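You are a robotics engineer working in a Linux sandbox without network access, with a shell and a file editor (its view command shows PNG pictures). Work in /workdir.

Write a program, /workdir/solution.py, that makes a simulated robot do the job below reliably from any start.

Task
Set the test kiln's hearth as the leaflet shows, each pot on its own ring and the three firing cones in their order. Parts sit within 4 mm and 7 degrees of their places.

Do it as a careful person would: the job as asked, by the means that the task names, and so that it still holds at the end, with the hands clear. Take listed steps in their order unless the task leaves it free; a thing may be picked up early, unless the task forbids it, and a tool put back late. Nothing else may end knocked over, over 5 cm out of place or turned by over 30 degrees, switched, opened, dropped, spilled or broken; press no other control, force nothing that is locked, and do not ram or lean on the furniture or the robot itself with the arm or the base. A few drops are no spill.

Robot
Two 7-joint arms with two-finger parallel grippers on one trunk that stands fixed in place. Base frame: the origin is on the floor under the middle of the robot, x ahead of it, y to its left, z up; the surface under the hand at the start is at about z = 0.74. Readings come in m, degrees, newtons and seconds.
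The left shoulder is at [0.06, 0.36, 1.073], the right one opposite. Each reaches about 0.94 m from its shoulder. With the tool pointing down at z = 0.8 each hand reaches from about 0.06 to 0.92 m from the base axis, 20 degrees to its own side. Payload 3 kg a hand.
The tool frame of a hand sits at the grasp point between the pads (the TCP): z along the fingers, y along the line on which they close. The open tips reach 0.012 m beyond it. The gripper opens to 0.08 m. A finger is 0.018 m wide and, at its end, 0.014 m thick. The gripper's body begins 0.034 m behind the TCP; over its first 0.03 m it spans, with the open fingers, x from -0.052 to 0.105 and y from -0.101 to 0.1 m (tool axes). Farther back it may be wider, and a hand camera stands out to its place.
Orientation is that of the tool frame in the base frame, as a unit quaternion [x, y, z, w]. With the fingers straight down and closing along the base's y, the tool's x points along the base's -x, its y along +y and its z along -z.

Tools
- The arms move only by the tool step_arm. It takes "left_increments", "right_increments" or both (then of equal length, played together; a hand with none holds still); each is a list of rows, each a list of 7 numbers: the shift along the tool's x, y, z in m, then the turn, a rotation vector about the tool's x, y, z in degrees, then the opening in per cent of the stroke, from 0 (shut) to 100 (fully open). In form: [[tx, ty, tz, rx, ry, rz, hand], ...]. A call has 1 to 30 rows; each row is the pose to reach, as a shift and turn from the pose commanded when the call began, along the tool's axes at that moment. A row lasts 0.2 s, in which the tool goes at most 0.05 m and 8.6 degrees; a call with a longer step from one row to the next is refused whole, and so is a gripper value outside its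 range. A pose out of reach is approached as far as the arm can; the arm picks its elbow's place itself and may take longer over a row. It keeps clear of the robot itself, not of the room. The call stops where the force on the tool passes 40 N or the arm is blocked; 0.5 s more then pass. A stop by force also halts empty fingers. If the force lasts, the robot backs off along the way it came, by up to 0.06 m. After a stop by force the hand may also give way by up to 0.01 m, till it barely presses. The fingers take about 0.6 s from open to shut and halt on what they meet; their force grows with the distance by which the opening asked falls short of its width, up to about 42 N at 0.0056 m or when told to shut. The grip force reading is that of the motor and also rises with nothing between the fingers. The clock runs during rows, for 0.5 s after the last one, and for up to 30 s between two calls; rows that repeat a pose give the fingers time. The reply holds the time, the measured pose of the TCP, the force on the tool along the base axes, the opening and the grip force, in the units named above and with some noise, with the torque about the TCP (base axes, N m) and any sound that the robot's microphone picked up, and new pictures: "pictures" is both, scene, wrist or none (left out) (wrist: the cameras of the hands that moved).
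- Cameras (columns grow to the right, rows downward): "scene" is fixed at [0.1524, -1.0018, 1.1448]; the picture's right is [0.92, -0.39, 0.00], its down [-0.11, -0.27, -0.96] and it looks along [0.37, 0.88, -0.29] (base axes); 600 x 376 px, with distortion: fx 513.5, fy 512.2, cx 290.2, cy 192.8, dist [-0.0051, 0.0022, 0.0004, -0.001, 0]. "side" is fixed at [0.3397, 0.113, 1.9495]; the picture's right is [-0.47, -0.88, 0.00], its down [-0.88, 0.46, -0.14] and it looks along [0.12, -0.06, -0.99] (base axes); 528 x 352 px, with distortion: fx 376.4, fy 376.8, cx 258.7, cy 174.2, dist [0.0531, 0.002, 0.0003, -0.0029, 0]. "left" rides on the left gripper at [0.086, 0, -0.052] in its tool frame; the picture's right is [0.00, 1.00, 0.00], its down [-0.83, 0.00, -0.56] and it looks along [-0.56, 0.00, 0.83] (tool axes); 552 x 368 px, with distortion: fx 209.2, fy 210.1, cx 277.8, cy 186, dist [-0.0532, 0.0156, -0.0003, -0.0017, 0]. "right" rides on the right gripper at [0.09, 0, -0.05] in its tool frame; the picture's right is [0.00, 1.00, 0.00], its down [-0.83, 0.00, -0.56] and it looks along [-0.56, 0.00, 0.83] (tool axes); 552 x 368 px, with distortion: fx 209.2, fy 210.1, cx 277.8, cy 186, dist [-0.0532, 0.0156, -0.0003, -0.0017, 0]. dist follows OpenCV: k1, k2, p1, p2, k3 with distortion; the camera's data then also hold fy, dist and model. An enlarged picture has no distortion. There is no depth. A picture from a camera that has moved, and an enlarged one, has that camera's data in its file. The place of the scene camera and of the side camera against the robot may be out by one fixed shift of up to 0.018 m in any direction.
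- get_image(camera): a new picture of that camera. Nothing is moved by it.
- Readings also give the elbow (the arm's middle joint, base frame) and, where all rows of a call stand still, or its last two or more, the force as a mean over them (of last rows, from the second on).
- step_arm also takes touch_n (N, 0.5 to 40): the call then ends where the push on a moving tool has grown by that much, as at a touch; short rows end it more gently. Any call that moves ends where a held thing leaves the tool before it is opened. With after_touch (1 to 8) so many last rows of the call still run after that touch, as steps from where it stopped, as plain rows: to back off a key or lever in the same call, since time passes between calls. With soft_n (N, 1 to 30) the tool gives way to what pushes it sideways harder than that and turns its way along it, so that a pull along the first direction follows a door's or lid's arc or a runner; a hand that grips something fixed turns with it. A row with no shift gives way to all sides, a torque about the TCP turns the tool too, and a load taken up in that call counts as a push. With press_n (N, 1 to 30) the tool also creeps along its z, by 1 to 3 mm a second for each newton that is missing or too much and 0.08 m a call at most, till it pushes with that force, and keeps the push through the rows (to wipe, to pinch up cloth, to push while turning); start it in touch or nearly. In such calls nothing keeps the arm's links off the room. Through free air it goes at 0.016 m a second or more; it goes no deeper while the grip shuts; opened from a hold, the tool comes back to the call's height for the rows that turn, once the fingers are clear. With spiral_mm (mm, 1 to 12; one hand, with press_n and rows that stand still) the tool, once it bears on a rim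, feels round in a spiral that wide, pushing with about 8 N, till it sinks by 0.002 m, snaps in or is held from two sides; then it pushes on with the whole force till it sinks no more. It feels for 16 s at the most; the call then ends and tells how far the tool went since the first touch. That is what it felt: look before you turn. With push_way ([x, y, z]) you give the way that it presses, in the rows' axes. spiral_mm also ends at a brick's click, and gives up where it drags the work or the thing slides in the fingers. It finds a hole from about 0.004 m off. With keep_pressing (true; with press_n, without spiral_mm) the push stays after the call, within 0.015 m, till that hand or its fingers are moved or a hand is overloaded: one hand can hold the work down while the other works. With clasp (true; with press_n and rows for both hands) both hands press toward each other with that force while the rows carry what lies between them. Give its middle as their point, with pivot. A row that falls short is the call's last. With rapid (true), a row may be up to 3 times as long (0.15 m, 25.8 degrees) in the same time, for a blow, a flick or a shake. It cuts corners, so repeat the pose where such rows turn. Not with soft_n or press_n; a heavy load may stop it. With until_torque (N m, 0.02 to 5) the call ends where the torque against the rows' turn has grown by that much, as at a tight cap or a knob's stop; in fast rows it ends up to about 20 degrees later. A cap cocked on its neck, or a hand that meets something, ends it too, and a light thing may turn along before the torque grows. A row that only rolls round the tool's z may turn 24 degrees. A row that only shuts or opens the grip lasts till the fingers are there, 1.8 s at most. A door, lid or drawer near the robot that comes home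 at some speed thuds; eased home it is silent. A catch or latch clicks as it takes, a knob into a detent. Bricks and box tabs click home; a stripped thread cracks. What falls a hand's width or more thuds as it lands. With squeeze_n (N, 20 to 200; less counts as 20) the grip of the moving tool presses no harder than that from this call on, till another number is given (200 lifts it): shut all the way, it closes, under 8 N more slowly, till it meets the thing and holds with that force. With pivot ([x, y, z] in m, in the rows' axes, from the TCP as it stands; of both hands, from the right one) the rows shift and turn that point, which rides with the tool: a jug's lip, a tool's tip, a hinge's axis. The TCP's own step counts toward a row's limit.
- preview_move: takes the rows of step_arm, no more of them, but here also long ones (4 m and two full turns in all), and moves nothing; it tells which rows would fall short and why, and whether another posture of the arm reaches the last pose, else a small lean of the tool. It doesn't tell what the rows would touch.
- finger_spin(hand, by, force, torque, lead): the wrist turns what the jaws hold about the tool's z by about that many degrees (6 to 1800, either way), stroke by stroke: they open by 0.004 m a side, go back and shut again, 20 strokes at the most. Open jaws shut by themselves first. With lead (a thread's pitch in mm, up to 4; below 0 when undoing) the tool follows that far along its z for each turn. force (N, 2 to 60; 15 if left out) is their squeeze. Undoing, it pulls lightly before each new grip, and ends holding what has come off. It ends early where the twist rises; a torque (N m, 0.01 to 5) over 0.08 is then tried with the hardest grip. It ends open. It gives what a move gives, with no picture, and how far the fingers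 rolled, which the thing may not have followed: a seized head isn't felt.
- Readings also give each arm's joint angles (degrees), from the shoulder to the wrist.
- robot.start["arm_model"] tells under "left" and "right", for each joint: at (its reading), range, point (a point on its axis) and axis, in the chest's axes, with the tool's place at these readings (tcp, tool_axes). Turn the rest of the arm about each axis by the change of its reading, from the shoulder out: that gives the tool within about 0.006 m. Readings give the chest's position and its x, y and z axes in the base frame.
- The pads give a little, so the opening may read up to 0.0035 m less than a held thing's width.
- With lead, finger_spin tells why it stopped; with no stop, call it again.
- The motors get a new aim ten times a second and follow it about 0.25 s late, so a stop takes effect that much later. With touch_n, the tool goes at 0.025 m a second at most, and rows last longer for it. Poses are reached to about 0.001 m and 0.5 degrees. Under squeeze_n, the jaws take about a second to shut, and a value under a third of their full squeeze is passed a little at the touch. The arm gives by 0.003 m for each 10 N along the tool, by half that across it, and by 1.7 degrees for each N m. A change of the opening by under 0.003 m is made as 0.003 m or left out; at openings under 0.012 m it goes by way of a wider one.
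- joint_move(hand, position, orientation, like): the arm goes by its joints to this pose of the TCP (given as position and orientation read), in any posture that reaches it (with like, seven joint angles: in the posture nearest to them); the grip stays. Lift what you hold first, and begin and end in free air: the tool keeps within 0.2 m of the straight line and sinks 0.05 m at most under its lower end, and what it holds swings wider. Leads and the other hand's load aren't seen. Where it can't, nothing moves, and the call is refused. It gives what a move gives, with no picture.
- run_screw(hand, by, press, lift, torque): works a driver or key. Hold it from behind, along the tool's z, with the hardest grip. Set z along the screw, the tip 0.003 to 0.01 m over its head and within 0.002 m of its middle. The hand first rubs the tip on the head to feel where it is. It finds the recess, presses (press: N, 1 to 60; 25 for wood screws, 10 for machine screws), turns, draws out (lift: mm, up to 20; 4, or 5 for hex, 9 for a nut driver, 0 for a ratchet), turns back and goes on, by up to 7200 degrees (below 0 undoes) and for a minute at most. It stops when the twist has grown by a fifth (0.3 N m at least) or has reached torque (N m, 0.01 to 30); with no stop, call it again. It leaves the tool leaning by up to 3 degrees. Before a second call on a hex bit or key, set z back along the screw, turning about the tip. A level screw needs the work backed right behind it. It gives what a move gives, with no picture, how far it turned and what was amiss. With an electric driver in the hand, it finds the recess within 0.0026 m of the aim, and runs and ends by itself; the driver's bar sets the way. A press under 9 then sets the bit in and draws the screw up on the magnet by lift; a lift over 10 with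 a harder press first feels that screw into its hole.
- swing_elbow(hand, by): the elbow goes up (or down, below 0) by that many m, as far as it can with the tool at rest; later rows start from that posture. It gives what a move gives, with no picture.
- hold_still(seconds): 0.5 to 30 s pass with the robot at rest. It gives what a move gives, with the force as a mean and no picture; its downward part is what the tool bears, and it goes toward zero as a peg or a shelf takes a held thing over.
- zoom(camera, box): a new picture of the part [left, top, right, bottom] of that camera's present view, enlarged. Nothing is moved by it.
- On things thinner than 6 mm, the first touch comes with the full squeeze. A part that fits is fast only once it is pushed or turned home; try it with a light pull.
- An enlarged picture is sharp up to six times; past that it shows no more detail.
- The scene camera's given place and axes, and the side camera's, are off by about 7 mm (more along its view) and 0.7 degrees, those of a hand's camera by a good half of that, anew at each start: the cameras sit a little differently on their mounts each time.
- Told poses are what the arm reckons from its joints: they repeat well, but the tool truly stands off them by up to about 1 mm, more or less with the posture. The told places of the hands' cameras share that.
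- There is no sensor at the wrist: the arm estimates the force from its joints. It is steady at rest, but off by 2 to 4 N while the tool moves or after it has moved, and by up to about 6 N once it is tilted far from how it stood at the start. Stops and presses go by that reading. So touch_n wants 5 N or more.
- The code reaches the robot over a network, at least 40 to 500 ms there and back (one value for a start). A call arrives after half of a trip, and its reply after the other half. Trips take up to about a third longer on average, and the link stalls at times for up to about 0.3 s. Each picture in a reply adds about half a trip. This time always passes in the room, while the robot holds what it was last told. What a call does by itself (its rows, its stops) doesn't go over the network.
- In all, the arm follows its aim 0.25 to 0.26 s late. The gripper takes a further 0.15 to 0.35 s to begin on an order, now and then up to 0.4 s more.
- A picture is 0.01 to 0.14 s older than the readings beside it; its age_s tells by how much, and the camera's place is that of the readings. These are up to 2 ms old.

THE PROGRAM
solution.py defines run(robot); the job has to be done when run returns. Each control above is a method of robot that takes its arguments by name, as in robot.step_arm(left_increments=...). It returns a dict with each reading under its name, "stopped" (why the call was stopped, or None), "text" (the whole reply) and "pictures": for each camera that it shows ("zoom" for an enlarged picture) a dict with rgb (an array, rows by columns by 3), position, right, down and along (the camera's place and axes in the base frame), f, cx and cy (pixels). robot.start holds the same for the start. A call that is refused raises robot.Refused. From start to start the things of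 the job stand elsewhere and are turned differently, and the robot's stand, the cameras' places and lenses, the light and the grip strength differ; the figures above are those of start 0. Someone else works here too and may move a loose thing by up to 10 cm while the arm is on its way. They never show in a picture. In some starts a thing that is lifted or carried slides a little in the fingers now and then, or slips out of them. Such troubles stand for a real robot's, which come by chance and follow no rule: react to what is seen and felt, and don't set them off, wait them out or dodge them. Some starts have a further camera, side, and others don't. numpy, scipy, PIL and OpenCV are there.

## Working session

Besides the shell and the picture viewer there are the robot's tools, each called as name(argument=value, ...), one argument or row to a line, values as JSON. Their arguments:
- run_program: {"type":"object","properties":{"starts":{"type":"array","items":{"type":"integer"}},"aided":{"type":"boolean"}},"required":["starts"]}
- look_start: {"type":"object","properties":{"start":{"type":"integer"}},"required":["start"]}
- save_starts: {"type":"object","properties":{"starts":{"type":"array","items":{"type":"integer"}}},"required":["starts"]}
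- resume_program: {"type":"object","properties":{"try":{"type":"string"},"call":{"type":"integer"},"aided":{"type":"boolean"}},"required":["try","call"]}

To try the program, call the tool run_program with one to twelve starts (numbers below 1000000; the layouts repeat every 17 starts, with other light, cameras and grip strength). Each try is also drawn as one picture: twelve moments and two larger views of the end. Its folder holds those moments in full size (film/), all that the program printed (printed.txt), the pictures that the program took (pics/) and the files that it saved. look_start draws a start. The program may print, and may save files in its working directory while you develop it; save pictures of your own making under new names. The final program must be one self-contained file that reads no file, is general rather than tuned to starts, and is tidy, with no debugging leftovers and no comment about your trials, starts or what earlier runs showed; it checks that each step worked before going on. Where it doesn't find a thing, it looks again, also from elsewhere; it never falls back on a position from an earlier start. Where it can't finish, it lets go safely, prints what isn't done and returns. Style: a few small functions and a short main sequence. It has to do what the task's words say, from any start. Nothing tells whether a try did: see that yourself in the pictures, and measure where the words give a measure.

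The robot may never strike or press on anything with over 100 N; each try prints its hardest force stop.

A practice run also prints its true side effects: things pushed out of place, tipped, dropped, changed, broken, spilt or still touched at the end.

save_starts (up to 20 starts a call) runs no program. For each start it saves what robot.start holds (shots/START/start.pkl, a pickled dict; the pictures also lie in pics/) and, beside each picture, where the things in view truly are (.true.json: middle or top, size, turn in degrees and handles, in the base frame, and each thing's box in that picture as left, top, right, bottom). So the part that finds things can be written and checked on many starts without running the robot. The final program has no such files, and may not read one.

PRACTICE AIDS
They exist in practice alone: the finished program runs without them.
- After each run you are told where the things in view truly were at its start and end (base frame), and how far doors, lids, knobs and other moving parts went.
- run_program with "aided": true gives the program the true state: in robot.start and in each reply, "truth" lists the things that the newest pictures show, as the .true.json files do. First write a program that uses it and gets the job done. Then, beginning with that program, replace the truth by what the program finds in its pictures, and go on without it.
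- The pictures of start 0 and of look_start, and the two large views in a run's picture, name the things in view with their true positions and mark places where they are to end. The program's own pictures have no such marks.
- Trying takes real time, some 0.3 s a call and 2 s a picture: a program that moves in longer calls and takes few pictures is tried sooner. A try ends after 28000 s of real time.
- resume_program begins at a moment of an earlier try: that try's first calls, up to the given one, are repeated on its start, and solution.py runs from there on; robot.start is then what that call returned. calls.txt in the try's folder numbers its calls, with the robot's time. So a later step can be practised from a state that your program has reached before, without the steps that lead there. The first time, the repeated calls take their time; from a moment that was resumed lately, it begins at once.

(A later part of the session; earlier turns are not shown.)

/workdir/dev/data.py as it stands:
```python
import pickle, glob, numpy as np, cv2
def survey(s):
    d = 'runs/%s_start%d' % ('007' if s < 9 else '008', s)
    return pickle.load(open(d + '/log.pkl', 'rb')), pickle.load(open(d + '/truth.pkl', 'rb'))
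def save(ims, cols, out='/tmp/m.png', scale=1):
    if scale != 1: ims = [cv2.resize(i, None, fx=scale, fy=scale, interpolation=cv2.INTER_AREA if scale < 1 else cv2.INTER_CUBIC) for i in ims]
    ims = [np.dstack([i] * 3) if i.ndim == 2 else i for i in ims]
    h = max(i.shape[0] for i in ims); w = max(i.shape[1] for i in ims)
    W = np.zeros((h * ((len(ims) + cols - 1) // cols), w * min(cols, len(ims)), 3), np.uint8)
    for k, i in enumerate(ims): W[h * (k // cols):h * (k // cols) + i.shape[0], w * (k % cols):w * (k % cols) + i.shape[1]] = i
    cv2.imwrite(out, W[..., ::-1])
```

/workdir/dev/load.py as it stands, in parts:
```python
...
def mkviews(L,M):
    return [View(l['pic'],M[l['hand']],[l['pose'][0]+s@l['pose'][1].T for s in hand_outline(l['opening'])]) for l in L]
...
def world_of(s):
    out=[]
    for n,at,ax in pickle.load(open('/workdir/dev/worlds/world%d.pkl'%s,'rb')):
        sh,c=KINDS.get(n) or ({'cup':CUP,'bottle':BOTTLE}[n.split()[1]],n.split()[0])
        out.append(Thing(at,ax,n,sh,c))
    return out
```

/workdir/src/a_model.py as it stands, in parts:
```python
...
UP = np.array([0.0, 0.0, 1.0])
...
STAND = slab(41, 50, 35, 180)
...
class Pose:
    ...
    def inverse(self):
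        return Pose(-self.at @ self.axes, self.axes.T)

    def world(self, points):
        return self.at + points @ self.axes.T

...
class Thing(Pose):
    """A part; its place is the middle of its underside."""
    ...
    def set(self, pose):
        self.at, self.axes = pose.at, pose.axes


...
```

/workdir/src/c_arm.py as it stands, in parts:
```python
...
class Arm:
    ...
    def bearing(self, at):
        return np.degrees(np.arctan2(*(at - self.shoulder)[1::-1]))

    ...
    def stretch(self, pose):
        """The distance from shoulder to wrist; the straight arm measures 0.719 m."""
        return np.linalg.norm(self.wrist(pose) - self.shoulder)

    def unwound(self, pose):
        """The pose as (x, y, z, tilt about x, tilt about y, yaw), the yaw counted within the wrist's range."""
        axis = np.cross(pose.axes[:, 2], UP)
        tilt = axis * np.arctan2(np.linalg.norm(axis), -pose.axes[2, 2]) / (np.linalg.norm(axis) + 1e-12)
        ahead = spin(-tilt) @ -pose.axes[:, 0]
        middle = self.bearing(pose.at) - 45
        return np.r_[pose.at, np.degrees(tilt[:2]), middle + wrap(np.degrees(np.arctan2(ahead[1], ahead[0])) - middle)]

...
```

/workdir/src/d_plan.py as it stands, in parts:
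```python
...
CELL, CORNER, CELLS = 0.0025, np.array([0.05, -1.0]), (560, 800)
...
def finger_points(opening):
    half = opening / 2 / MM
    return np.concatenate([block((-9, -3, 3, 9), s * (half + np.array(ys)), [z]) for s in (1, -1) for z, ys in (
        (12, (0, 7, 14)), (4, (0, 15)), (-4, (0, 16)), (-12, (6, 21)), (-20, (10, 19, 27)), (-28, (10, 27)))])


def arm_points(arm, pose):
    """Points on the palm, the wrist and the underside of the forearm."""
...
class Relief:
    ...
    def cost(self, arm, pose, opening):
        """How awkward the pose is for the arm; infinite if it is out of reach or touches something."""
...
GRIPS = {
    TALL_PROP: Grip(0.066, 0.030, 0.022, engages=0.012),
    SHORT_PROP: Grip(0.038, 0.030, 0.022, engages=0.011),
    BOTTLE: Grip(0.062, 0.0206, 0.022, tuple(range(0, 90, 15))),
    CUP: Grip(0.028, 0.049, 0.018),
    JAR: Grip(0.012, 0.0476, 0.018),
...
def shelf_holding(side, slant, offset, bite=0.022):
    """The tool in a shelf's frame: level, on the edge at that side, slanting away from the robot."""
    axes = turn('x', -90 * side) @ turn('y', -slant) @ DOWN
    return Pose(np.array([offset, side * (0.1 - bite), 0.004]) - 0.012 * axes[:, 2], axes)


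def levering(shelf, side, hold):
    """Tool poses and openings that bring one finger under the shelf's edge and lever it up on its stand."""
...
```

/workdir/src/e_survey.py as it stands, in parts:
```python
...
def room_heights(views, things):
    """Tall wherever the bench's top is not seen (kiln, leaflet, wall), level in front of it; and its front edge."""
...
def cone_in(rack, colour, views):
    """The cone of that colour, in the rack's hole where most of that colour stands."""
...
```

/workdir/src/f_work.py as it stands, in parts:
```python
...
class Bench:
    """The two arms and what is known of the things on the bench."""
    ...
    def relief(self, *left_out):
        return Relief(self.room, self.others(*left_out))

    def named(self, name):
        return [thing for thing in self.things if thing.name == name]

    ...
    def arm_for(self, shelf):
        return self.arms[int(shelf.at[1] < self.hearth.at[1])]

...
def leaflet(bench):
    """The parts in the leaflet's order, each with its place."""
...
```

```bash
cd /workdir; cat src/e_survey.py src/f_work.py src/z_main.py
```

```text
# ---------------------------------------------------------------- getting to know the bench

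def within_reach(arm, pose):
    while arm.stretch(pose) > 0.68:
        pose = pose + 0.01 * (arm.shoulder - pose.at) * (1, 1, 0)
    return pose


def viewpoint(arm, target, distance, swing=0, lean=0):
    """A pose in reach from which the hand's camera faces the target."""
    pose = pointing(target, arm.bearing(target) + swing, lean)
    return within_reach(arm, pose + -pose.axes @ (arm.camera['position'] + distance * arm.camera['along']))


def parking(arm):
    return pointing((0.33, 0.42 * arm.sign, 1.08))


def pictures_from(arm, poses, *zoom):
    views = []
    for pose in poses:
        if arm.move(pose):
            raise Trouble(f'the {arm.side} arm was stopped while looking round')
        views.append(arm.look(*zoom))
    return views


def first_look(arms, hearth):
    """Each hand in turn pictures its side of the bench and then the hearth from all round."""
    wide, close = [], []
    for arm in arms:
        arm.move(arm.pose + max(1.08 - arm.pose.at[2], 0) * UP, parking(arm))
    for arm in arms:
        wide += pictures_from(arm, [pointing((x, y * arm.sign, 1.08), 0, lean) for x, y, lean in (
            (0.50, 0.42, -10), (0.68, 0.40, -15), (0.52, 0.10, -10), (0.66, 0.10, -15))])
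        guesses = search(hearth, wide[-4:], (0.68, 0, BENCH), (0.25, 0.25), cell=0.004)
        if not guesses:
            raise Trouble('the hearth was not found')
        hearth.set(guesses[0][1])
        middle = hearth.spot((0, 0))
        close += pictures_from(arm, [viewpoint(arm, middle, *how) for how in (
            (0.28, 90, 0), (0.26, 40, -20), (0.33, 0, 15), (0.26, -60, -10), (0.28, -130, 0))], middle, 0.11)
        arm.move(arm.pose + 0.08 * UP, parking(arm))
    calibrate(arms, wide + close, hearth)
    return wide


def calibrate(arms, views, hearth):
    """Finds how each camera sits on its hand, and the hearth's place, from the rings in all views."""
    sightings = []
    for view in views:
        seen = hearth.moved(hearth)
        if fit(seen, [view], (20, 20, 14, 0, 0, 3)) > 0.4 and fit(seen, [view], (2, 2, 2, 1, 1, 1)) > 0.6:
            trace = Trace(seen, view, view.clear(), 0.001)
            offsets, strength = trace.peaks()
            sightings.append((trace, offsets, np.sqrt(strength)))
    if any(sum(trace.view.mount is arm.mount for trace, _, _ in sightings) < 4 for arm in arms):
        raise Trouble("the hearth's rings were not seen well enough to calibrate the cameras")

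    def misfit(x):
        for k, arm in enumerate(arms):
            arm.mount[:] = x[4 + 9 * k:13 + 9 * k]
        hearth.set(Pose(x[:3], spin(x[3] * UP)))
        priors = np.r_[(x[2] - BENCH) / 0.0005, x[4:] / np.tile(np.repeat([0.006, 0.007, 0.0007], 3), len(arms))]
        return np.concatenate([weight * (trace.shifts(hearth) - offsets) / 0.0013 for trace, offsets, weight in sightings] + [priors])
    x = least_squares(misfit, np.r_[hearth.at, np.radians(hearth.yaw), np.zeros(9 * len(arms))], x_scale=0.001).x
    misfit(least_squares(misfit, x, x_scale=0.001, loss='soft_l1', f_scale=0.6).x)


def room_heights(views, things):
    """Tall wherever the bench's top is not seen (kiln, leaflet, wall), level in front of it; and its front edge."""
    grid = CORNER + CELL * np.dstack(np.indices(CELLS))
    free = plan_view(views, [view.clear() for view in views], 'bench', grid, BENCH)[0] > 0.6
    free = cv2.morphologyEx(free.astype(np.uint8), cv2.MORPH_OPEN, disc(0.005))
    front = np.argmax(free.sum(1) * CELL > 0.6)
    covered = Relief(0, things).widened[max(MARGINS)] > 0
    tall = cv2.morphologyEx(((free == 0) & ~covered).astype(np.uint8), cv2.MORPH_OPEN, disc(0.03))
    tall[:front + 14] = tall[front + 14]
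    return np.where(tall, BENCH + 0.34, BENCH).astype(np.float32), grid[front, 0, 0]


def cone_in(rack, colour, views):
    """The cone of that colour, in the rack's hole where most of that colour stands."""
    def seen(hole):
        points = np.array([[rack.spot(hole, z) for z in (0.025, 0.035, 0.045)]])
        return sum(sample(view.like(colour), view.project(points)).sum() for view in views)
    return Thing(rack.spot(max(RACK_HOLES, key=seen), CONE_FOOT), rack.axes, colour + ' cone', CONE, colour)


# ---------------------------------------------------------------- the work

class Lost(Trouble):
    """A part is not where it was thought to be."""


@dataclass
class Step:
    thing: Thing
    goal: Pose


class Bench:
    """The two arms and what is known of the things on the bench."""

    def __init__(self, robot):
        self.arms = [Arm(robot, side) for side in SIDES]
        self.hearth = part('hearth', HEARTH, 'brick')
        self.things, self.steps = [self.hearth], []
        self.room, self.front = BENCH, 0

    def others(self, *left_out):
        return [thing for thing in self.things if thing not in left_out]

    def relief(self, *left_out):
        return Relief(self.room, self.others(*left_out))

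    def named(self, name):
        return [thing for thing in self.things if thing.name == name]

    # -- looking

    def survey(self):
        views = first_look(self.arms, self.hearth)
        wanted = [part('three-ring shelf', MIDDLE_SHELF, 'white'), part('top shelf', TOP_SHELF, 'white')]
        wanted += [part(colour + ' cup', CUP, colour) for colour in ('yellow', 'red', 'white')]
        wanted += [part(colour + ' bottle', BOTTLE, colour) for colour in ('green', 'blue', 'black')]
        wanted += [part('short prop', SHORT_PROP, 'brown') for _ in PINS] + [part('jar', JAR, 'brown')]
        wanted += [part('tall prop', TALL_PROP, 'tan') for _ in PINS] + [part('lid', LID, 'brown')]
        wanted += [part('rack', RACK, 'tan'), part('cone holder', HOLDER, 'brick')]
        for thing in wanted:
            level = STAND.height * (thing.shape.period == 360)
            if not find(thing, views, self.hearth.at + level * UP, (0.27, 0.68), self.things):
                raise Trouble(f'the {thing.name} was not found')
            self.things.append(thing)
        self.things += [Thing(shelf.at - STAND.height * UP, shelf.axes, 'stand', STAND) for shelf in wanted[:2]]
        self.things += [cone_in(*self.named('rack'), colour, views) for colour in ('pink', 'yellow', 'green')]
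        self.room, self.front = room_heights(views, self.things)

    def sight(self, arm, thing, play, frame=None):
        """Measures the thing in an enlarged picture. Returns whether it was there."""
        view = arm.look(thing.middle, 0.6 * max(thing.shape.height, 2 * thing.shape.radius) + 0.012)
        seen = thing.moved(thing)
        if fit(seen, [view], play, self.others(thing), frame) < 0.45:
            return False
        thing.set(seen)
        return True

    def look_for(self, arm, thing):
        """Finds a thing anew, from several sides of where it was last."""
        views, level = [], BENCH + STAND.height * (thing.shape.period == 360)
        for swing, distance, span in ((0, 0.33, 0.15), (-70, 0.33, 0.15), (50, 0.4, 0.3)):
            self.travel(arm, viewpoint(arm, np.r_[thing.at[:2], level], distance, swing, -10), grip=WIDE_OPEN)
            views.append(arm.look())
            if len(views) > 1 and find(thing, views, np.r_[thing.at[:2], level], (span, span), self.others(thing)):
                return
        raise Trouble(f'the {thing.name} was not found again')

    # -- moving

    def travel(self, arm, end, load=None, grip=None, alone=True):
        """Up, across and down, no higher than hand and load need to clear everything."""
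        for other in self.arms:
            if alone and other is not arm and np.linalg.norm(other.pose.at - parking(other).at) > 0.02:
                self.travel(other, parking(other), alone=False)
        relief, start = self.relief(load), arm.pose
        carried = finger_points(max(arm.opening, grip or 0))
        if load:
            carried = np.r_[carried, start.inverse().world(surface(load))]
        level = max(pose.at[2] + relief.depth(np.r_[arm_points(arm, pose), pose.world(carried)], 0.010) + 0.015
                    for pose in [start] + arm.between(start, end, 0.012))
        level = min(level, 1.12)
        above = [pose + max(level - pose.at[2], 0) * UP for pose in (start, end)]
        if above[0].at[2] > start.at[2] + 0.002:
            self.go(arm, above[0], load=load, step=0.02)
        self.go(arm, above[1], end, load=load, grip=grip, step=0.03 if load else 0.045)

    def go(self, arm, *stops, load=None, **options):
        """A move that has to go through; the load's place follows the hand."""
        held = load and arm.pose.inverse() @ load
        stopped = arm.move(*stops, **options)
        if load:
            load.set(arm.pose @ held)
            if arm.opening < 0.003 or 'left the tool' in (stopped or ''):
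                raise Lost(f'the {load.name} slipped from the fingers')
        if stopped and 'touch_n' not in options:
            raise Trouble(f'the {arm.side} arm was stopped: {stopped}')
        return stopped

    # -- small parts

    def transfer(self, thing, goal):
        """Brings the thing to the goal and sees that it sits there."""
        for _ in range(6):
            plan = next((plan for plan in plans(self.arms, self.relief(thing), thing, goal)[:6] if plan.arm.can_reach(
                thing @ plan.pick + 0.06 * UP, thing @ plan.pick, goal @ plan.place + 0.04 * UP, goal @ plan.place)), None)
            if not plan:
                raise Trouble(f'no way was found to take the {thing.name} to its place')
            try:
                self.take(plan, thing)
                self.put(plan, thing, goal)
                if seated(thing, goal):
                    return
            except Lost as loss:
                print(loss)
                self.look_for(plan.arm, thing)
        raise Trouble(f'the {thing.name} would not sit in its place')

    def take(self, plan, thing):
        arm, grip = plan.arm, GRIPS[thing.shape]
        rise = thing.shape.height - grip.tips + 0.02
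        self.travel(arm, thing @ plan.pick + rise * UP, grip=min(grip.width + grip.spare, WIDE_OPEN))
        if not self.sight(arm, thing, (5, 5, 0, 0, 0, 10 * bool(thing.shape.period))):
            raise Lost(f'the {thing.name} is not where it was')
        tool = thing @ plan.pick
        self.go(arm, tool + (rise - 0.012) * UP, step=0.01)
        self.go(arm, tool, step=0.005, touch_n=8)
        if arm.pose.at[2] > tool.at[2] + 0.003:
            raise Lost(f'the fingers met something above the {thing.name}')
        arm.set_grip(0, squeeze_n=grip.force)
        if abs(arm.opening - grip.width) > 0.004:
            arm.set_grip(grip.width + grip.spare)
            raise Lost(f'the fingers missed the {thing.name}')
        across = arm.pose.axes[:, 1]
        thing.set(thing + (arm.pose.at - tool.at) @ across * across)

    def put(self, plan, thing, goal):
        arm, grip = plan.arm, GRIPS[thing.shape]
        aim = goal @ plan.place @ plan.pick.inverse()

        def tool(height):
            return aim @ thing.inverse() @ arm.pose + height * UP
        self.travel(arm, tool(grip.engages + 0.014), load=thing)
        for shift in [(0, 0)] + list(0.002 * compass(6)):
            self.sight(arm, thing, (6, 2, 8, 2, 8, 5 * bool(thing.shape.period)), arm.pose)
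            self.go(arm, tool(grip.engages + 0.004) + np.r_[shift, 0], load=thing, step=0.005)
            self.go(arm, tool(0.0008) + np.r_[shift, 0], load=thing, step=0.0012, touch_n=6)
            if thing.at[2] < goal.at[2] + 0.004 or not grip.engages:
                break
            self.go(arm, tool(grip.engages + 0.008), load=thing, step=0.005)
        arm.set_grip(grip.width + 0.012)
        thing.set(aim)
        self.go(arm, arm.pose + (thing.shape.height - grip.tips + 0.02) * UP, step=0.012)
        if not self.sight(arm, thing, (5, 5, 0, 0, 0, 10 * bool(thing.shape.period))):
            raise Lost(f'the {thing.name} is not where it was put')

    def set_aside(self, thing, goal, later, lanes):
        """Moves a thing to a free spot, out of the lanes, from which it can be taken when the bench is as in later."""
        now, then = self.relief(thing), Relief(self.room, later)
        spots = [Pose(np.array([x, y, BENCH]), thing.axes) for x in np.arange(self.front + thing.shape.radius + 0.02, 1, 0.02)
                 for y in self.hearth.at[1] + np.arange(-0.6, 0.61, 0.02)]
        spots.sort(key=lambda spot: np.linalg.norm(spot.at - thing.at))
        around = np.c_[np.r_[compass(8) / 2, compass(24)] * (thing.shape.radius + 0.012), np.full(32, 0.001)]
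        free = (spot for spot in spots if max(now.depth(spot.world(around), 0.016), then.depth(spot.world(around), 0.016)) < 0
                and gaps(lanes, thing.moved(spot)).min() > 0.025)
        best = (np.inf, None)
        for spot in itertools.islice(free, 0, 200, 5):
            ways = plans(self.arms, now, thing, spot), plans(self.arms, then, thing.moved(spot), goal)
            if all(ways):
                best = min(best, (ways[0][0].cost + ways[1][0].cost + 10 * np.linalg.norm(spot.at - thing.at), spot), key=lambda b: b[0])
        if best[1]:
            self.transfer(thing, best[1])

    def make_room(self):
        """Looks ahead through the steps and sets aside what a shelf would hit or the stack would shut in."""
        loose = [step.thing for step in self.steps if step.thing.shape in GRIPS and step.thing.shape is not CONE]
        futures, lanes = [], []
        for k, step in enumerate(self.steps):
            done = [earlier.thing for earlier in self.steps[:k]]
            stack = [earlier.thing.moved(earlier.goal) for earlier in self.steps[:k]]
            futures.append(self.others(step.thing, *done) + stack)
            if step.thing.shape not in GRIPS:
                fixed = Relief(self.room, [thing for thing in futures[-1] if thing not in loose])
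                lanes += [(k, plan.lane) for plan in shelf_plans(self.arm_for(step.thing), fixed, step.thing, step.goal)[:1]]
        for k, step in enumerate(self.steps):
            if step.thing in loose:
                ahead = np.concatenate([lane for when, lane in lanes if when < k] + [np.zeros((1, 3))])
                ways = plans(self.arms, Relief(self.room, futures[k]), step.thing, step.goal)
                if gaps(ahead, step.thing).min() < 0.012 or not ways or ways[0].cost > 9:
                    self.set_aside(step.thing, step.goal, futures[k], ahead)

    # -- shelves

    def arm_for(self, shelf):
        return self.arms[int(shelf.at[1] < self.hearth.at[1])]

    def lay_shelf(self, shelf, goal):
        for _ in range(3):
            arm = self.arm_for(shelf)
            try:
                self.travel(arm, viewpoint(arm, shelf.middle, 0.27, 0, -10), grip=WIDE_OPEN)
                if not self.sight(arm, shelf, (6, 6, 0, 0, 0, 4)):
                    raise Lost(f'the {shelf.name} is not where it was')
                ways = shelf_plans(arm, self.relief(shelf), shelf, goal)
                if not ways:
                    raise Trouble(f'no way was found to take the {shelf.name}')
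                self.take_shelf(ways[0], shelf)
                self.put_shelf(ways[0], shelf, goal)
                return
            except Lost as loss:
                print(loss)
                self.look_for(arm, shelf)
        raise Trouble(f'the {shelf.name} could not be laid')

    def take_shelf(self, plan, shelf):
        arm = plan.arm
        path = levering(shelf, arm.sign, plan.hold)
        self.travel(arm, path[0][0] + 0.06 * UP, grip=path[0][1])
        self.go(arm, path[0][0], step=0.02)
        for pose, opening in path[1:]:
            self.go(arm, pose, grip=opening, step=0.005)
        self.go(arm, arm.pose + -0.004 * UP, grip=0, squeeze_n=200)
        arm.set_grip(0)
        if abs(arm.opening - shelf.shape.height) > 0.003:
            raise Lost(f'the fingers missed the {shelf.name}')
        outward = arm.sign * shelf.axes[:, 1]
        shelf.set(arm.pose @ plan.hold.inverse())
        self.go(arm, arm.pose + (0.035 * UP + 0.012 * outward), load=shelf, step=0.008)

    def put_shelf(self, plan, shelf, goal):
        arm, watcher = plan.arm, next(other for other in self.arms if other is not plan.arm)

        def tool(height):
            return goal @ shelf.inverse() @ arm.pose + height * UP
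        self.travel(arm, tool(0.04), load=shelf)
        self.travel(watcher, viewpoint(watcher, shelf.middle, 0.27, 0, -10), grip=WIDE_OPEN, alone=False)
        for shift in [(0, 0)] + list(0.002 * compass(4)):
            for play in ((12, 12, 8, 3, 3, 6), (4, 4, 3, 1, 1, 2)):
                if not self.sight(watcher, shelf, play, Pose(shelf.at)):
                    raise Trouble(f'the {shelf.name} was not seen in the hand')
                self.go(arm, tool(0.025) + np.r_[shift, 0], load=shelf, step=0.005)
            self.go(arm, tool(0.001) + np.r_[shift, 0], load=shelf, step=0.0015, touch_n=7)
            if shelf.at[2] < goal.at[2] + 0.005:
                break
            self.go(arm, tool(0.028), load=shelf, step=0.005)
        arm.set_grip(0.016)
        self.go(arm, arm.pose + -0.035 * arm.pose.axes[:, 2], step=0.008)
        shelf.set(goal)
        if not (self.sight(watcher, shelf, (5, 5, 5, 2, 2, 3)) and seated(shelf, goal)):
            raise Trouble(f'the {shelf.name} does not lie on its props')


def surface(thing):
    """Points all over the thing, for clearance."""
    points = np.concatenate(frusta(thing.shape))
    return thing.world(np.r_[points, [(x, y, 0) for x in np.linspace(points[:, 0].min(), points[:, 0].max(), 12)
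                                      for y in np.linspace(points[:, 1].min(), points[:, 1].max(), 14)]])


def seated(thing, goal):
    period = thing.shape.period
    return np.linalg.norm(thing.at - goal.at) < 0.0028 and (not period or abs(wrap(thing.yaw - goal.yaw, period)) < 4.5)


def leaflet(bench):
    """The parts in the leaflet's order, each with its place."""
    def on(level, xy):
        return Pose(bench.hearth.spot(xy, level), bench.hearth.axes)

    def props(name, level):
        return [Step(prop, on(level, pin)) for prop, pin in zip(sorted(bench.named(name), key=lambda prop: prop.at[1]), RIGHT_FIRST)]

    def one(name, level, xy=(0, 0)):
        return [Step(*bench.named(name), on(level, xy))]
    first = HEARTH.height
    second = first + 0.088 + MIDDLE_SHELF.height
    third = second + 0.060 + TOP_SHELF.height
    steps = props('tall prop', first)
    steps += one('black bottle', first, BACK_RING) + one('green bottle', first, LEFT_RING) + one('blue bottle', first, RIGHT_RING)
    steps += one('three-ring shelf', second - MIDDLE_SHELF.height) + props('short prop', second)
    steps += one('red cup', second, BACK_RING) + one('white cup', second, LEFT_RING) + one('yellow cup', second, RIGHT_RING)
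    steps += one('top shelf', third - TOP_SHELF.height) + one('cone holder', third, HOLDER_FRAME)
    steps += one('jar', third, JAR_RING) + one('lid', third + JAR.height - 0.007, JAR_RING)
    for colour, hole in zip(('pink', 'yellow', 'green'), CONE_HOLES):
        steps += one(colour + ' cone', third + CONE_FOOT, np.add(HOLDER_FRAME, hole))
    return steps


RIGHT_FIRST = [PINS[1], PINS[0], PINS[2]]


def run(robot):
    bench = Bench(robot)
    try:
        bench.survey()
        bench.steps = leaflet(bench)
        bench.make_room()
        while bench.steps:
            step = bench.steps[0]
            (bench.transfer if step.thing.shape in GRIPS else bench.lay_shelf)(step.thing, step.goal)
            bench.steps.pop(0)
    except Trouble as trouble:
        print('Not finished:', trouble)
    for arm in bench.arms:
        bench.travel(arm, parking(arm), alone=False)
```

```bash
cd /workdir; cat dev/rec.py dev/load.py dev/t10.py dev/mk.sh dev/mont.py; cat dev/e2.py; ls runs | tail -30
```

```text
# ---- dev instrumentation
import pickle, time, traceback, os
LOG = []; TRUTH = {}; OUT = open('trace.txt', 'w'); CALLS = [0]
def note(*a):
    print(CALLS[0], *a, file=OUT, flush=True)
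def r1(x): return np.round(np.array(x) * 1000, 1).tolist()
class Spy:
    def __init__(s, r): s.r = r; s.start = r.start; s.Refused = r.Refused
    def __getattr__(s, n):
        def f(**kw):
            CALLS[0] += 1
            out = getattr(s.r, n)(**kw)
            if out.get('truth'): TRUTH['now'] = out['truth']
            if n == 'preview_move' and 'short' in out['text']: note('   preview:', out['text'][:200])
            if n == 'step_arm':
                h = 'left' if 'left_increments' in kw else 'right'
                if out['stopped']: note('   STOP', out['stopped'][:90], out[h + '_position'], out[h + '_force'], out[h + '_opening'])
                snd = {k: v for k, v in out.items() if 'sound' in k or 'hear' in k}
                if snd: note('   SOUND', snd)
                TRUTH['elbow'] = max(TRUTH.get('elbow', 0), out['left_elbow'][1])
            return out
        return f
def true_of(thing):
    key = {'three-ring shelf': 'three', 'top shelf': 'top kiln', 'tall prop': 'tall', 'short prop': 'short', 'jar': 'brown', 'lid': 'salt jar lid'}.get(thing.name, thing.name.split()[0])
    c = [t for t in TRUTH.get('now', []) if t['name'].startswith(key) and thing.name.split()[-1] in t['name']]
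    return min(c, key=lambda t: np.linalg.norm(t['centre'] - thing.middle)) if c else None
_look = Arm.look
def _logged(self, at=None, radius=None):
    v = _look(self, at, radius)
    LOG.append(dict(call=CALLS[0], hand=self.side, pose=(self.pose.at, self.pose.axes), opening=self.opening, pic=v.picture, truth=TRUTH.get('now')))
    return v
Arm.look = _logged
_fit = fit
def fit(thing, views, play, known=(), frame=None):
    before = thing.moved(thing); share = _fit(thing, views, play, known, frame)
    if len(views) == 1 and LOG and views[0].picture is LOG[-1]['pic'] and 'dist' not in views[0].picture and thing.name != 'hearth':
        LOG[-1].setdefault('fits', []).append(dict(name=thing.name, before=(before.at, before.axes), after=(thing.at, thing.axes), play=play, share=share, frame=frame and (frame.at, frame.axes), known=[(t.name, t.at, t.axes) for t in known]))
        t = true_of(thing)
        note('  fit', thing.name, 'held' if play[2] else '', 'share %.2f' % share, 'moved', r1(thing.at - before.at), 'tilt %.1f' % np.degrees(np.arccos(min(1, thing.axes[2, 2]))), 'dyaw %.1f' % wrap(thing.yaw - before.yaw), 'z %.4f' % thing.at[2],
             ('err', r1(thing.middle - t['centre']), t['tilt'], round(wrap(thing.yaw - t['yaw'], 90)) if thing.shape.period else '') if t else '')
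    return share
_move = Arm.move
def _moved(self, *stops, **kw):
    st = _move(self, *stops, **kw)
    e = self.pose.at - stops[-1].at; a = np.degrees(Rotation.from_matrix(self.pose.axes.T @ stops[-1].axes).magnitude())
    if not st and (np.linalg.norm(e) > 0.002 or a > 1.2): note('   OFF', self.side, r1(e), round(a, 1), 'at', np.round(stops[-1].at, 3), 'stretch %.3f' % self.stretch(stops[-1]), self.reading[self.side + '_joint angles'])
    return st
Arm.move = _moved
_grip = Arm.set_grip
def _gripped(self, opening, **kw):
    st = _grip(self, opening, **kw)
    if opening == 0: note('  shut', self.opening, self.reading[self.side + '_finger_force'], self.reading[self.side + '_force'])
    return st
Arm.set_grip = _gripped
def _wrap(name, text):
    f = getattr(Bench, name)
    def g(self, *a, **k):
        note(name, text(self, *a))
        try: return f(self, *a, **k)
        except Trouble as e:
            note('  !!', type(e).__name__, e); raise
    setattr(Bench, name, g)
def _state(b):
    return dict(things=[(t.name, t.at, t.axes) for t in b.things], mounts={a.side: a.mount.copy() for a in b.arms}, steps=[(b.things.index(s.thing), s.goal.at, s.goal.axes) for s in b.steps], front=b.front)
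STATES = {}
def _start(b, t, g, *a):
    STATES[CALLS[0]] = _state(b); return '%s %s -> %s' % (t.name, np.round(t.at, 3), r1(g.at - b.hearth.at))
_wrap('transfer', _start); _wrap('lay_shelf', _start)
_wrap('take', lambda b, p, t: '%s cost %.1f pick %s place %s' % (p.arm.side, p.cost, np.round(p.arm.unwound(t @ p.pick)[3:]), np.round(np.degrees(np.arctan2(-p.place.axes[1, 0], -p.place.axes[0, 0])))))
_wrap('take_shelf', lambda b, p, t: '%s cost %.1f hold %s %s' % (p.arm.side, p.cost, r1(p.hold.at), np.round(p.hold.axes[:, 2], 2)))
_wrap('look_for', lambda b, a, t: t.name); _wrap('set_aside', lambda b, t, *a: t.name)
_init = Bench.__init__
def _inited(self, robot):
    _init(self, robot); TRUTH['bench'] = self
Bench.__init__ = _inited
_run = run
def run(robot):
    t0 = time.time()
    try: _run(Spy(robot))
    except Exception: print(traceback.format_exc()[-900:])
    b = TRUTH['bench']
    note('end', 'elbow y', TRUTH.get('elbow'), 'hearth', b.hearth.at, 'cpu', round(time.process_time()), 'real', round(time.time() - t0))
    pickle.dump(dict(log=LOG, mounts={a.side: a.mount for a in b.arms}, hearth=(b.hearth.at, b.hearth.axes), states=STATES, room=np.asarray(b.room) > 0.9), open('log.pkl', 'wb'))
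import sys, glob, pickle
sys.path.insert(0, '/workdir/dev')
from data import *
for _f in sorted(glob.glob('/workdir/src/[a-y]_*.py')):
    exec(compile(open(_f).read(), _f, 'exec'), globals())
np.set_printoptions(suppress=True, precision=4, linewidth=170)
def box_(x0,x1,y0,y1,z0,z1): return np.array(list(itertools.product((x0,x1),(y0,y1),(z0,z1))))*MM
def hand_solids(w):
    h=w/2/MM; out=[]
    for s in (1,-1):
        out.append(np.r_[box_(-12,12,s*(h-3),s*(h+16),-8,15),box_(-14,14,s*h,s*(h+29),-36,-30)])
    out.append(box_(-36,36,-104,104,-40,-31))
    return out
def views_of(L,mounts,tag=None,w=0.08):
    return [View(l['pic'],mounts[l['hand']],[l['pose'][0]+s@l['pose'][1].T for s in hand_solids(l.get('opening',w))]) for l in L if tag is None or l['tag']==tag]
def draw(view,things,mask=False,scale=1):
    im=view.picture['rgb'].copy()
    if mask: im=(im*(0.6+0.4*view.clear()[...,None])).astype(np.uint8)
    if scale!=1: im=cv2.resize(im,None,fx=scale,fy=scale,interpolation=cv2.INTER_CUBIC)
    for t in things:
        p,n,_=features(t,view)
        for u in (view.project(t.world(p))+0.5)*scale-0.5:
            if abs(u).max()<5000: cv2.circle(im,(int(u[0]*16),int(u[1]*16)),10,(0,255,255),-1,cv2.LINE_AA,4)
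    return im[::-1,::-1]
class FakeArm:
    def __init__(s, side): s.side=side; s.mount=np.zeros(9)
def latest(s, lo=13):
    return sorted(d for d in glob.glob('/workdir/runs/*_start%d'%s) if int(d.split('/')[-1][:3])>=lo)[-1]
def loadrun(d):
    return pickle.load(open(d+'/log.pkl','rb'))
def mkviews(L,M):
    return [View(l['pic'],M[l['hand']],[l['pose'][0]+s@l['pose'][1].T for s in hand_outline(l['opening'])]) for l in L]
def from_truth(T):
    out=[]
    for o in T:
        n=o['name']
        sh,col=(TALL_PROP,'tan') if 'tall' in n else (SHORT_PROP,'brown') if 'short' in n else (BOTTLE,n.split()[0]) if 'bottle' in n else (CUP,n.split()[0]) if 'cup' in n else (MIDDLE_SHELF,'white') if 'three' in n else (TOP_SHELF,'white') if 'top' in n else (LID,'brown') if 'lid' in n else (JAR,'brown')
        out.append(Thing(np.array([*o['centre'][:2],o['foot_top_z'][0]]),turn('z',o['yaw']+(90 if 'shelf' in n else 0)),n,sh,col))
    return out
KINDS={'hearth':(HEARTH,'brick'),'three-ring shelf':(MIDDLE_SHELF,'white'),'top shelf':(TOP_SHELF,'white'),'short prop':(SHORT_PROP,'brown'),'tall prop':(TALL_PROP,'tan'),'jar':(JAR,'brown'),'lid':(LID,'brown'),'rack':(RACK,'tan'),'holder':(HOLDER,'brick')}
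def world_of(s):
    out=[]
    for n,at,ax in pickle.load(open('/workdir/dev/worlds/world%d.pkl'%s,'rb')):
        sh,c=KINDS.get(n) or ({'cup':CUP,'bottle':BOTTLE}[n.split()[1]],n.split()[0])
        out.append(Thing(at,ax,n,sh,c))
    return out
from load import *
import time
S=pickle.load(open('dev/surveys.pkl','rb')); ims=[]
class R: pass
r=R(); r.start=pickle.load(open('shots/0/start.pkl','rb'))
for s in map(int,sys.argv[1:]):
    t0=time.time(); D=S[s]; V=mkviews(D['log'],D['mounts']); W=world_of(s); b=Bench(r); b.hearth=W[0]; b.things=W; W[-1].name='cone holder'
    b.things += [Thing(t.at - STAND.height * UP, t.axes, 'stand', STAND) for t in W[1:3]]
    b.things += [cone_in(*b.named('rack'), c, V) for c in ('pink', 'yellow', 'green')]
    b.room,b.front=room_heights(V,b.things); b.steps=leaflet(b); line='%d front %.3f '%(s,b.front-b.hearth.at[0])
    im=(np.clip((b.relief().widened[0.003]-0.72)*800,0,255)).astype(np.uint8); im=np.dstack([im]*3)
    def tr(t,g):
        global line
        line+='[aside %s %s] '%(t.name,np.round((g.at-t.at)[:2],2)); a,c=[tuple(int(v) for v in ((p.at[:2]-CORNER)/CELL)[::-1]) for p in (t,g)]; cv2.arrowedLine(im,a,c,(255,0,0),2); t.set(g)
    b.transfer=tr; b.make_room()
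    for st in b.steps:
        t=st.thing
        if t.shape in GRIPS:
            P=plans(b.arms,b.relief(t),t,st.goal)
            if not P or P[0].cost>6: line+='%s %s; '%(t.name,round(P[0].cost) if P else 'NONE')
        else:
            P=shelf_plans(b.arm_for(t),b.relief(t),t,st.goal)
            line+='%s %s; '%(t.name[:3],(round(P[0].cost),round(np.degrees(np.arcsin(P[0].hold.axes[0,2]))),round(P[0].hold.at[0]*1000)) if P else 'NONE')
        t.set(st.goal)
    print(line,round(time.time()-t0),flush=True); cv2.imwrite('/tmp/rel%02d.png'%s,im[::-1,::-1,::-1][60:-60,80:-80])
#!/bin/bash
cd /workdir; cat src/[a-z]_*.py dev/rec.py $@ > solution.py; python3 -m py_compile solution.py && wc -l solution.py
import sys,glob
from PIL import Image, ImageDraw
def mont(files,out='/tmp/m.png',cols=3,rot=True,scale=1):
    ims=[]
    for f in files:
        im=Image.open(f).convert('RGB')
        if rot and 'scene' not in f and 'side' not in f and 'film' not in f and im.size[0]==552: im=im.rotate(180)
        if scale!=1: im=im.resize((int(im.size[0]*scale),int(im.size[1]*scale)),Image.LANCZOS)
        ImageDraw.Draw(im).text((3,3),'/'.join(f.split('/')[-3::2]),fill=(255,255,0))
        ims.append(im)
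    w=max(i.size[0] for i in ims);h=max(i.size[1] for i in ims)
    W=Image.new('RGB',(w*min(cols,len(ims)),h*((len(ims)+cols-1)//cols)))
    for k,im in enumerate(ims): W.paste(im,(w*(k%cols),h*(k//cols)))
    W.save(out)
if __name__=='__main__':
    a=sys.argv[1:]
    kw={}
    while a[0].startswith('-'):
        k=a.pop(0)
        if k=='-c': kw['cols']=int(a.pop(0))
        if k=='-s': kw['scale']=float(a.pop(0))
        if k=='-o': kw['out']=a.pop(0)
        if k=='-n': kw['rot']=False
    mont(a,**kw)
def run(robot):
    b = B(robot)
    b.go2(([0.60, 0.40, 1.0], ori(0, 0)), ([0.50, -0.12, 1.02], ori(35, 0)))
    S = rz(3); c = np.array([0.577, 0.236, 0.775]); edge = c + S @ [0, 0.1, 0]
    def pose(th, lift, bite, w, pivot=0.142):
        R = S @ rx(-(90 - th)) @ DOWN
        up = R[:, 1] * np.sign(R[2, 1])
        ph = np.radians(lift)
        e = edge + S @ [0, -pivot * (1 - np.cos(ph)), pivot * np.sin(ph)]
        return e + up * w / 2 + R[:, 2] * (bite - 0.012), R
    def rep(tag):
        r = robot.get_image(camera='left'); b.keep('left', r['pictures']['left'], tag)
        t = [t for t in r['truth'] if 'three' in t['name']]
        p, R = b.pose('left')
        s = ''
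        if t:
            t = t[0]; s = (np.round(R.T @ (np.array(t['centre']) - p) * 1000, 1), t['centre'], t['yaw'], t['tilt'])
        print(tag, np.round(p, 4), 'th', round(np.degrees(np.arcsin(-R[2, 2])), 1), b.last['left_force'], b.last['left_moment'], b.last['left_opening'], b.last['left_finger_force'], s)
    p, R = pose(42, 0, 0.030, 0.070)
    up = R[:, 1] * np.sign(R[2, 1])
    b.go('left', p + [0, 0.03, 0.12], R, grip=94)
    b.go('left', p - 0.04 * R[:, 2], R, step=0.02)
    b.go('left', p, R, step=0.01); rep('in')
    for th, lift, w in ((38, 3, 0.06), (33, 9, 0.045), (28, 15, 0.03), (23, 22, 0.016)):
        b.go('left', *pose(th, lift, 0.030, w), grip=w / 0.0008, step=0.004, hold=2); rep('lift')
    b.go('left', *pose(22, 22, 0.030, 0.008), grip=0, hold=5); rep('shut')
    p, R = pose(22, 22, 0.030, 0.008)
    b.go('left', p + [0, 0, 0.03], R, step=0.005); rep('up')
    b.go('left', p + [0, 0, 0.06], R, step=0.005); rep('up')
    p, R = pose(0, 0, 0.030, 0.008)
    b.go('left', p + [0, 0, 0.14], R, step=0.005); rep('level')
    scene_zoom(b, [0.57, 0.27, 0.88], 3)
    for k in range(2):
        b.last = robot.hold_still(seconds=10); rep('hold')
    b.go('left', p + [0, -0.1, 0.16], R, step=0.02); rep('move')
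    b.go('left', p + [0, 0, 0.14], R, step=0.04); rep('move')
    b.img('right')
002_start0
003_start0
004_start0
005_start0
006_start0
007_start0
007_start1
007_start2
007_start3
007_start4
007_start5
007_start6
007_start7
007_start8
008_start10
008_start11
008_start12
008_start13
008_start14
008_start15
008_start16
008_start9
009_start0
010_start0
011_start0
013_start0
013_start6
```

View /workdir/start0/pics/000_side.png

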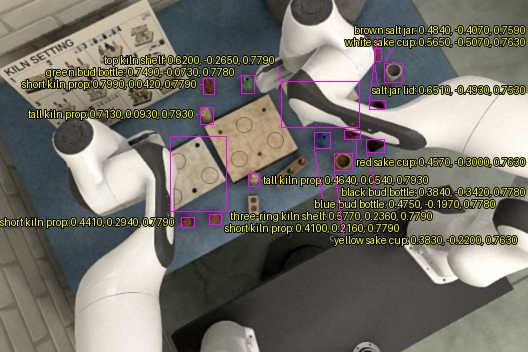

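View /workdir/start0/pics/000_scene.png

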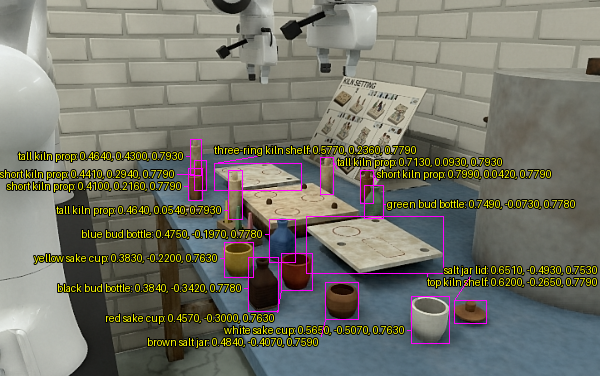

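```bash
cd /workdir; cat > dev/t11.py <<'EOF'
from load import *
S=pickle.load(open('dev/surveys.pkl','rb'))
class R: pass
r=R(); r.start=pickle.load(open('shots/0/start.pkl','rb'))
for s in map(int,sys.argv[1:]):
    D=S[s]; V=mkviews(D['log'],D['mounts']); W=world_of(s); b=Bench(r); b.hearth=W[0]; b.things=W; W[-1].name='cone holder'
    b.things += [Thing(t.at - STAND.height * UP, t.axes, 'stand', STAND) for t in W[1:3]]
    b.things += [cone_in(*b.named('rack'), c, V) for c in ('pink', 'yellow', 'green')]
    b.room,b.front=room_heights(V,b.things); b.steps=leaflet(b)
    for st in b.steps:
        t=st.thing
        if t.shape not in GRIPS:
            arm=b.arm_for(t); rel=b.relief(t); print(t.name,arm.side,t.at,t.yaw)
            hold=shelf_holding(arm.sign,0,0.004)
            path=levering(t,arm.sign,hold)+[(st.goal@hold + -back*(st.goal@hold).axes[:,2],0.016) for back in (0,0.035)]
            for p,o in path:
                body,f=arm_points(arm,p),p.world(finger_points(o))
                def worst(P):
                    i,j=np.clip(np.rint((P[:,:2]-CORNER)/CELL),0,np.array(CELLS)-1).astype(int).T
                    d=rel.widened[0.003][i,j]-P[:,2]; k=d.argmax(); return '%.1f at %s'%(d[k]*1000,np.round(p.inverse().world(P[k])*1000))
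                w=arm.unwound(p)
                print('  ',p.at,np.round(w[3:]),'str %.3f'%arm.stretch(p),'tw %.0f'%(abs(w[5]-arm.bearing(p.at)+45)+0.6*min(np.linalg.norm(w[3:5]),45)),'body',worst(body),'fing',worst(f),rel.cost(arm,p,o))
        t.set(st.goal)
EOF
OMP_NUM_THREADS=1 python3 dev/t11.py 0 6
```

```text
three-ring shelf left [0.5774 0.2362 0.775 ] 2.9859842141941475
   [0.5763 0.333  0.8205] [-48.  -3.   3.] str 0.448 tw 78 body -32.2 at [-24. 101. -40.] fing -35.3 at [-9. 50. 12.] 0.1559663875810688
   [0.5781 0.2996 0.7904] [-48.  -3.   3.] str 0.450 tw 82 body -2.1 at [-24. 101. -40.] fing -5.2 at [-9. 50. 12.] inf
   [0.5778 0.3042 0.796 ] [-52.  -3.   3.] str 0.454 tw 81 body -1.1 at [-24. 101. -40.] fing -14.0 at [-9. 44. 12.] inf
   [0.5776 0.3079 0.8081] [-57.  -3.   3.] str 0.456 tw 81 body -5.2 at [-24. 101. -40.] fing -30.9 at [-9. 36. 12.] 4.161463053790446
   [0.5776 0.3091 0.8191] [-62.  -3.   3.] str 0.460 tw 81 body -8.7 at [-24. 101. -40.] fing -47.8 at [-9. 29. 12.] 2.161202708567491
   [0.5777 0.3076 0.8298] [-68.  -4.   3.] str 0.464 tw 81 body -11.1 at [-24. 101. -40.] fing -64.2 at [ -3. -15.  12.] 1.1615421718116696
   [0.589 0.09  0.872] [-90.  -0.   0.] str 0.482 tw 99 body -7.0 at [-26.  90. -95.] fing -57.0 at [ -9.  35. -20.] 2.198088030262128
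   [0.589 0.125 0.872] [-90.  -0.   0.] str 0.479 tw 96 body 4.0 at [-24. 101. -66.] fing -70.0 at [-9. 22. 12.] inf
top shelf right [ 0.6196 -0.2652  0.775 ] -0.04764536877566823
   [ 0.6235 -0.362   0.8205] [48. -0. -0.] str 0.508 tw 72 body -27.2 at [ -24. -101.  -52.] fing -35.3 at [ -9. -50.  12.] 0.1596519821312162
   [ 0.6235 -0.3285  0.7904] [48. -0. -0.] str 0.506 tw 69 body -2.1 at [ -24. -101.  -40.] fing -5.2 at [ -9. -50.  12.] inf
   [ 0.6235 -0.3332  0.796 ] [52. -0. -0.] str 0.511 tw 69 body -1.1 at [ -24. -101.  -40.] fing -14.0 at [ -9. -44.  12.] inf
   [ 0.6235 -0.3369  0.8081] [57. -0. -0.] str 0.515 tw 70 body -5.2 at [ -24. -101.  -40.] fing -30.9 at [ -9. -36.  12.] 4.168894445719503
   [ 0.6235 -0.3381  0.8191] [62. -0. -0.] str 0.519 tw 70 body -8.7 at [ -24. -101.  -40.] fing -47.8 at [ -9. -29.  12.] 2.1775576525692126
   [ 0.6235 -0.3365  0.8298] [68. -0. -0.] str 0.524 tw 70 body -11.1 at [ -24. -101.  -40.] fing -64.8 at [ -9. -35. -20.] 1.1871970704140498
   [ 0.589 -0.09   0.94 ] [90. -0.  0.] str 0.462 tw 45 body -99.0 at [ -24. -101.  -40.] fing -35.0 at [ -9. -29. -12.] 0.08991196973787174
   [ 0.589 -0.125  0.94 ] [90. -0. -0.] str 0.458 tw 48 body -75.0 at [-26. -90. -95.] fing -138.0 at [ -9. -22.  12.] 0.0960870841085552
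three-ring shelf left [0.8944 0.2283 0.775 ] -0.16498904307874812
   [0.8987 0.325  0.8205] [-48.   0.  -0.] str 0.767 tw 74 body -32.2 at [-24. 101. -40.] fing -35.3 at [-9. 50. 12.] inf
   [0.8986 0.2916 0.7904] [-48.   0.  -0.] str 0.768 tw 76 body -2.1 at [-24. 101. -40.] fing -5.2 at [-9. 50. 12.] inf
   [0.8986 0.2962 0.796 ] [-52.   0.  -0.] str 0.770 tw 76 body -1.1 at [-24. 101. -40.] fing -14.0 at [-9. 44. 12.] inf
   [0.8986 0.2999 0.8081] [-57.   0.  -0.] str 0.772 tw 76 body -5.2 at [-24. 101. -40.] fing -30.9 at [-9. 36. 12.] inf
   [0.8986 0.3011 0.8191] [-62.   0.  -0.] str 0.775 tw 76 body -8.7 at [-24. 101. -40.] fing -47.8 at [-9. 29. 12.] inf
   [0.8986 0.2996 0.8298] [-68.   0.  -0.] str 0.778 tw 76 body -11.1 at [-24. 101. -40.] fing -64.8 at [ -9.  35. -20.] inf
   [0.789 0.09  0.872] [-90.  -0.   0.] str 0.671 tw 92 body -31.0 at [-24. 101. -40.] fing -57.0 at [ -9.  35. -20.] 2.5267908240558135
   [0.789 0.125 0.872] [-90.  -0.  -0.] str 0.669 tw 90 body -31.0 at [-24. 101. -40.] fing -70.0 at [-9. 22. 12.] 0.5171238736721788
top shelf right [ 0.8551 -0.2507  0.775 ] -4.928859735751246
   [ 0.8507 -0.3474  0.8205] [48. -4. -5.] str 0.710 tw 66 body -32.2 at [ -24. -101.  -40.] fing -35.3 at [ -9. -50.  12.] 3.5806101526275285
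   [ 0.8536 -0.3141  0.7904] [48. -4. -5.] str 0.713 tw 64 body 19.8 at [ 26. -90. -34.] fing -5.2 at [ -9. -50.  12.] inf
   [ 0.8532 -0.3187  0.796 ] [52. -4. -5.] str 0.715 tw 64 body 20.0 at [ 26. -90. -34.] fing -14.0 at [ -9. -44.  12.] inf
   [ 0.8529 -0.3224  0.8081] [57. -5. -5.] str 0.716 tw 64 body 14.9 at [ 26. -90. -34.] fing -30.9 at [ -9. -36.  12.] inf
   [ 0.8528 -0.3236  0.8191] [62. -5. -5.] str 0.718 tw 64 body 4.3 at [  12. -101.  -40.] fing -47.8 at [ -9. -29.  12.] inf
   [ 0.8529 -0.3221  0.8298] [68. -6. -5.] str 0.721 tw 64 body 1.9 at [  12. -101.  -40.] fing -64.2 at [-9. 15. 12.] inf
   [ 0.789 -0.09   0.94 ] [90. -0. -0.] str 0.656 tw 52 body -99.0 at [ -24. -101.  -40.] fing -35.0 at [ -9. -29. -12.] 0.415282606213908
   [ 0.789 -0.125  0.94 ] [90. -0.  0.] str 0.654 tw 54 body -75.0 at [-26. -90. -78.] fing -138.0 at [ -9. -22.  12.] 0.4153305358120604
```

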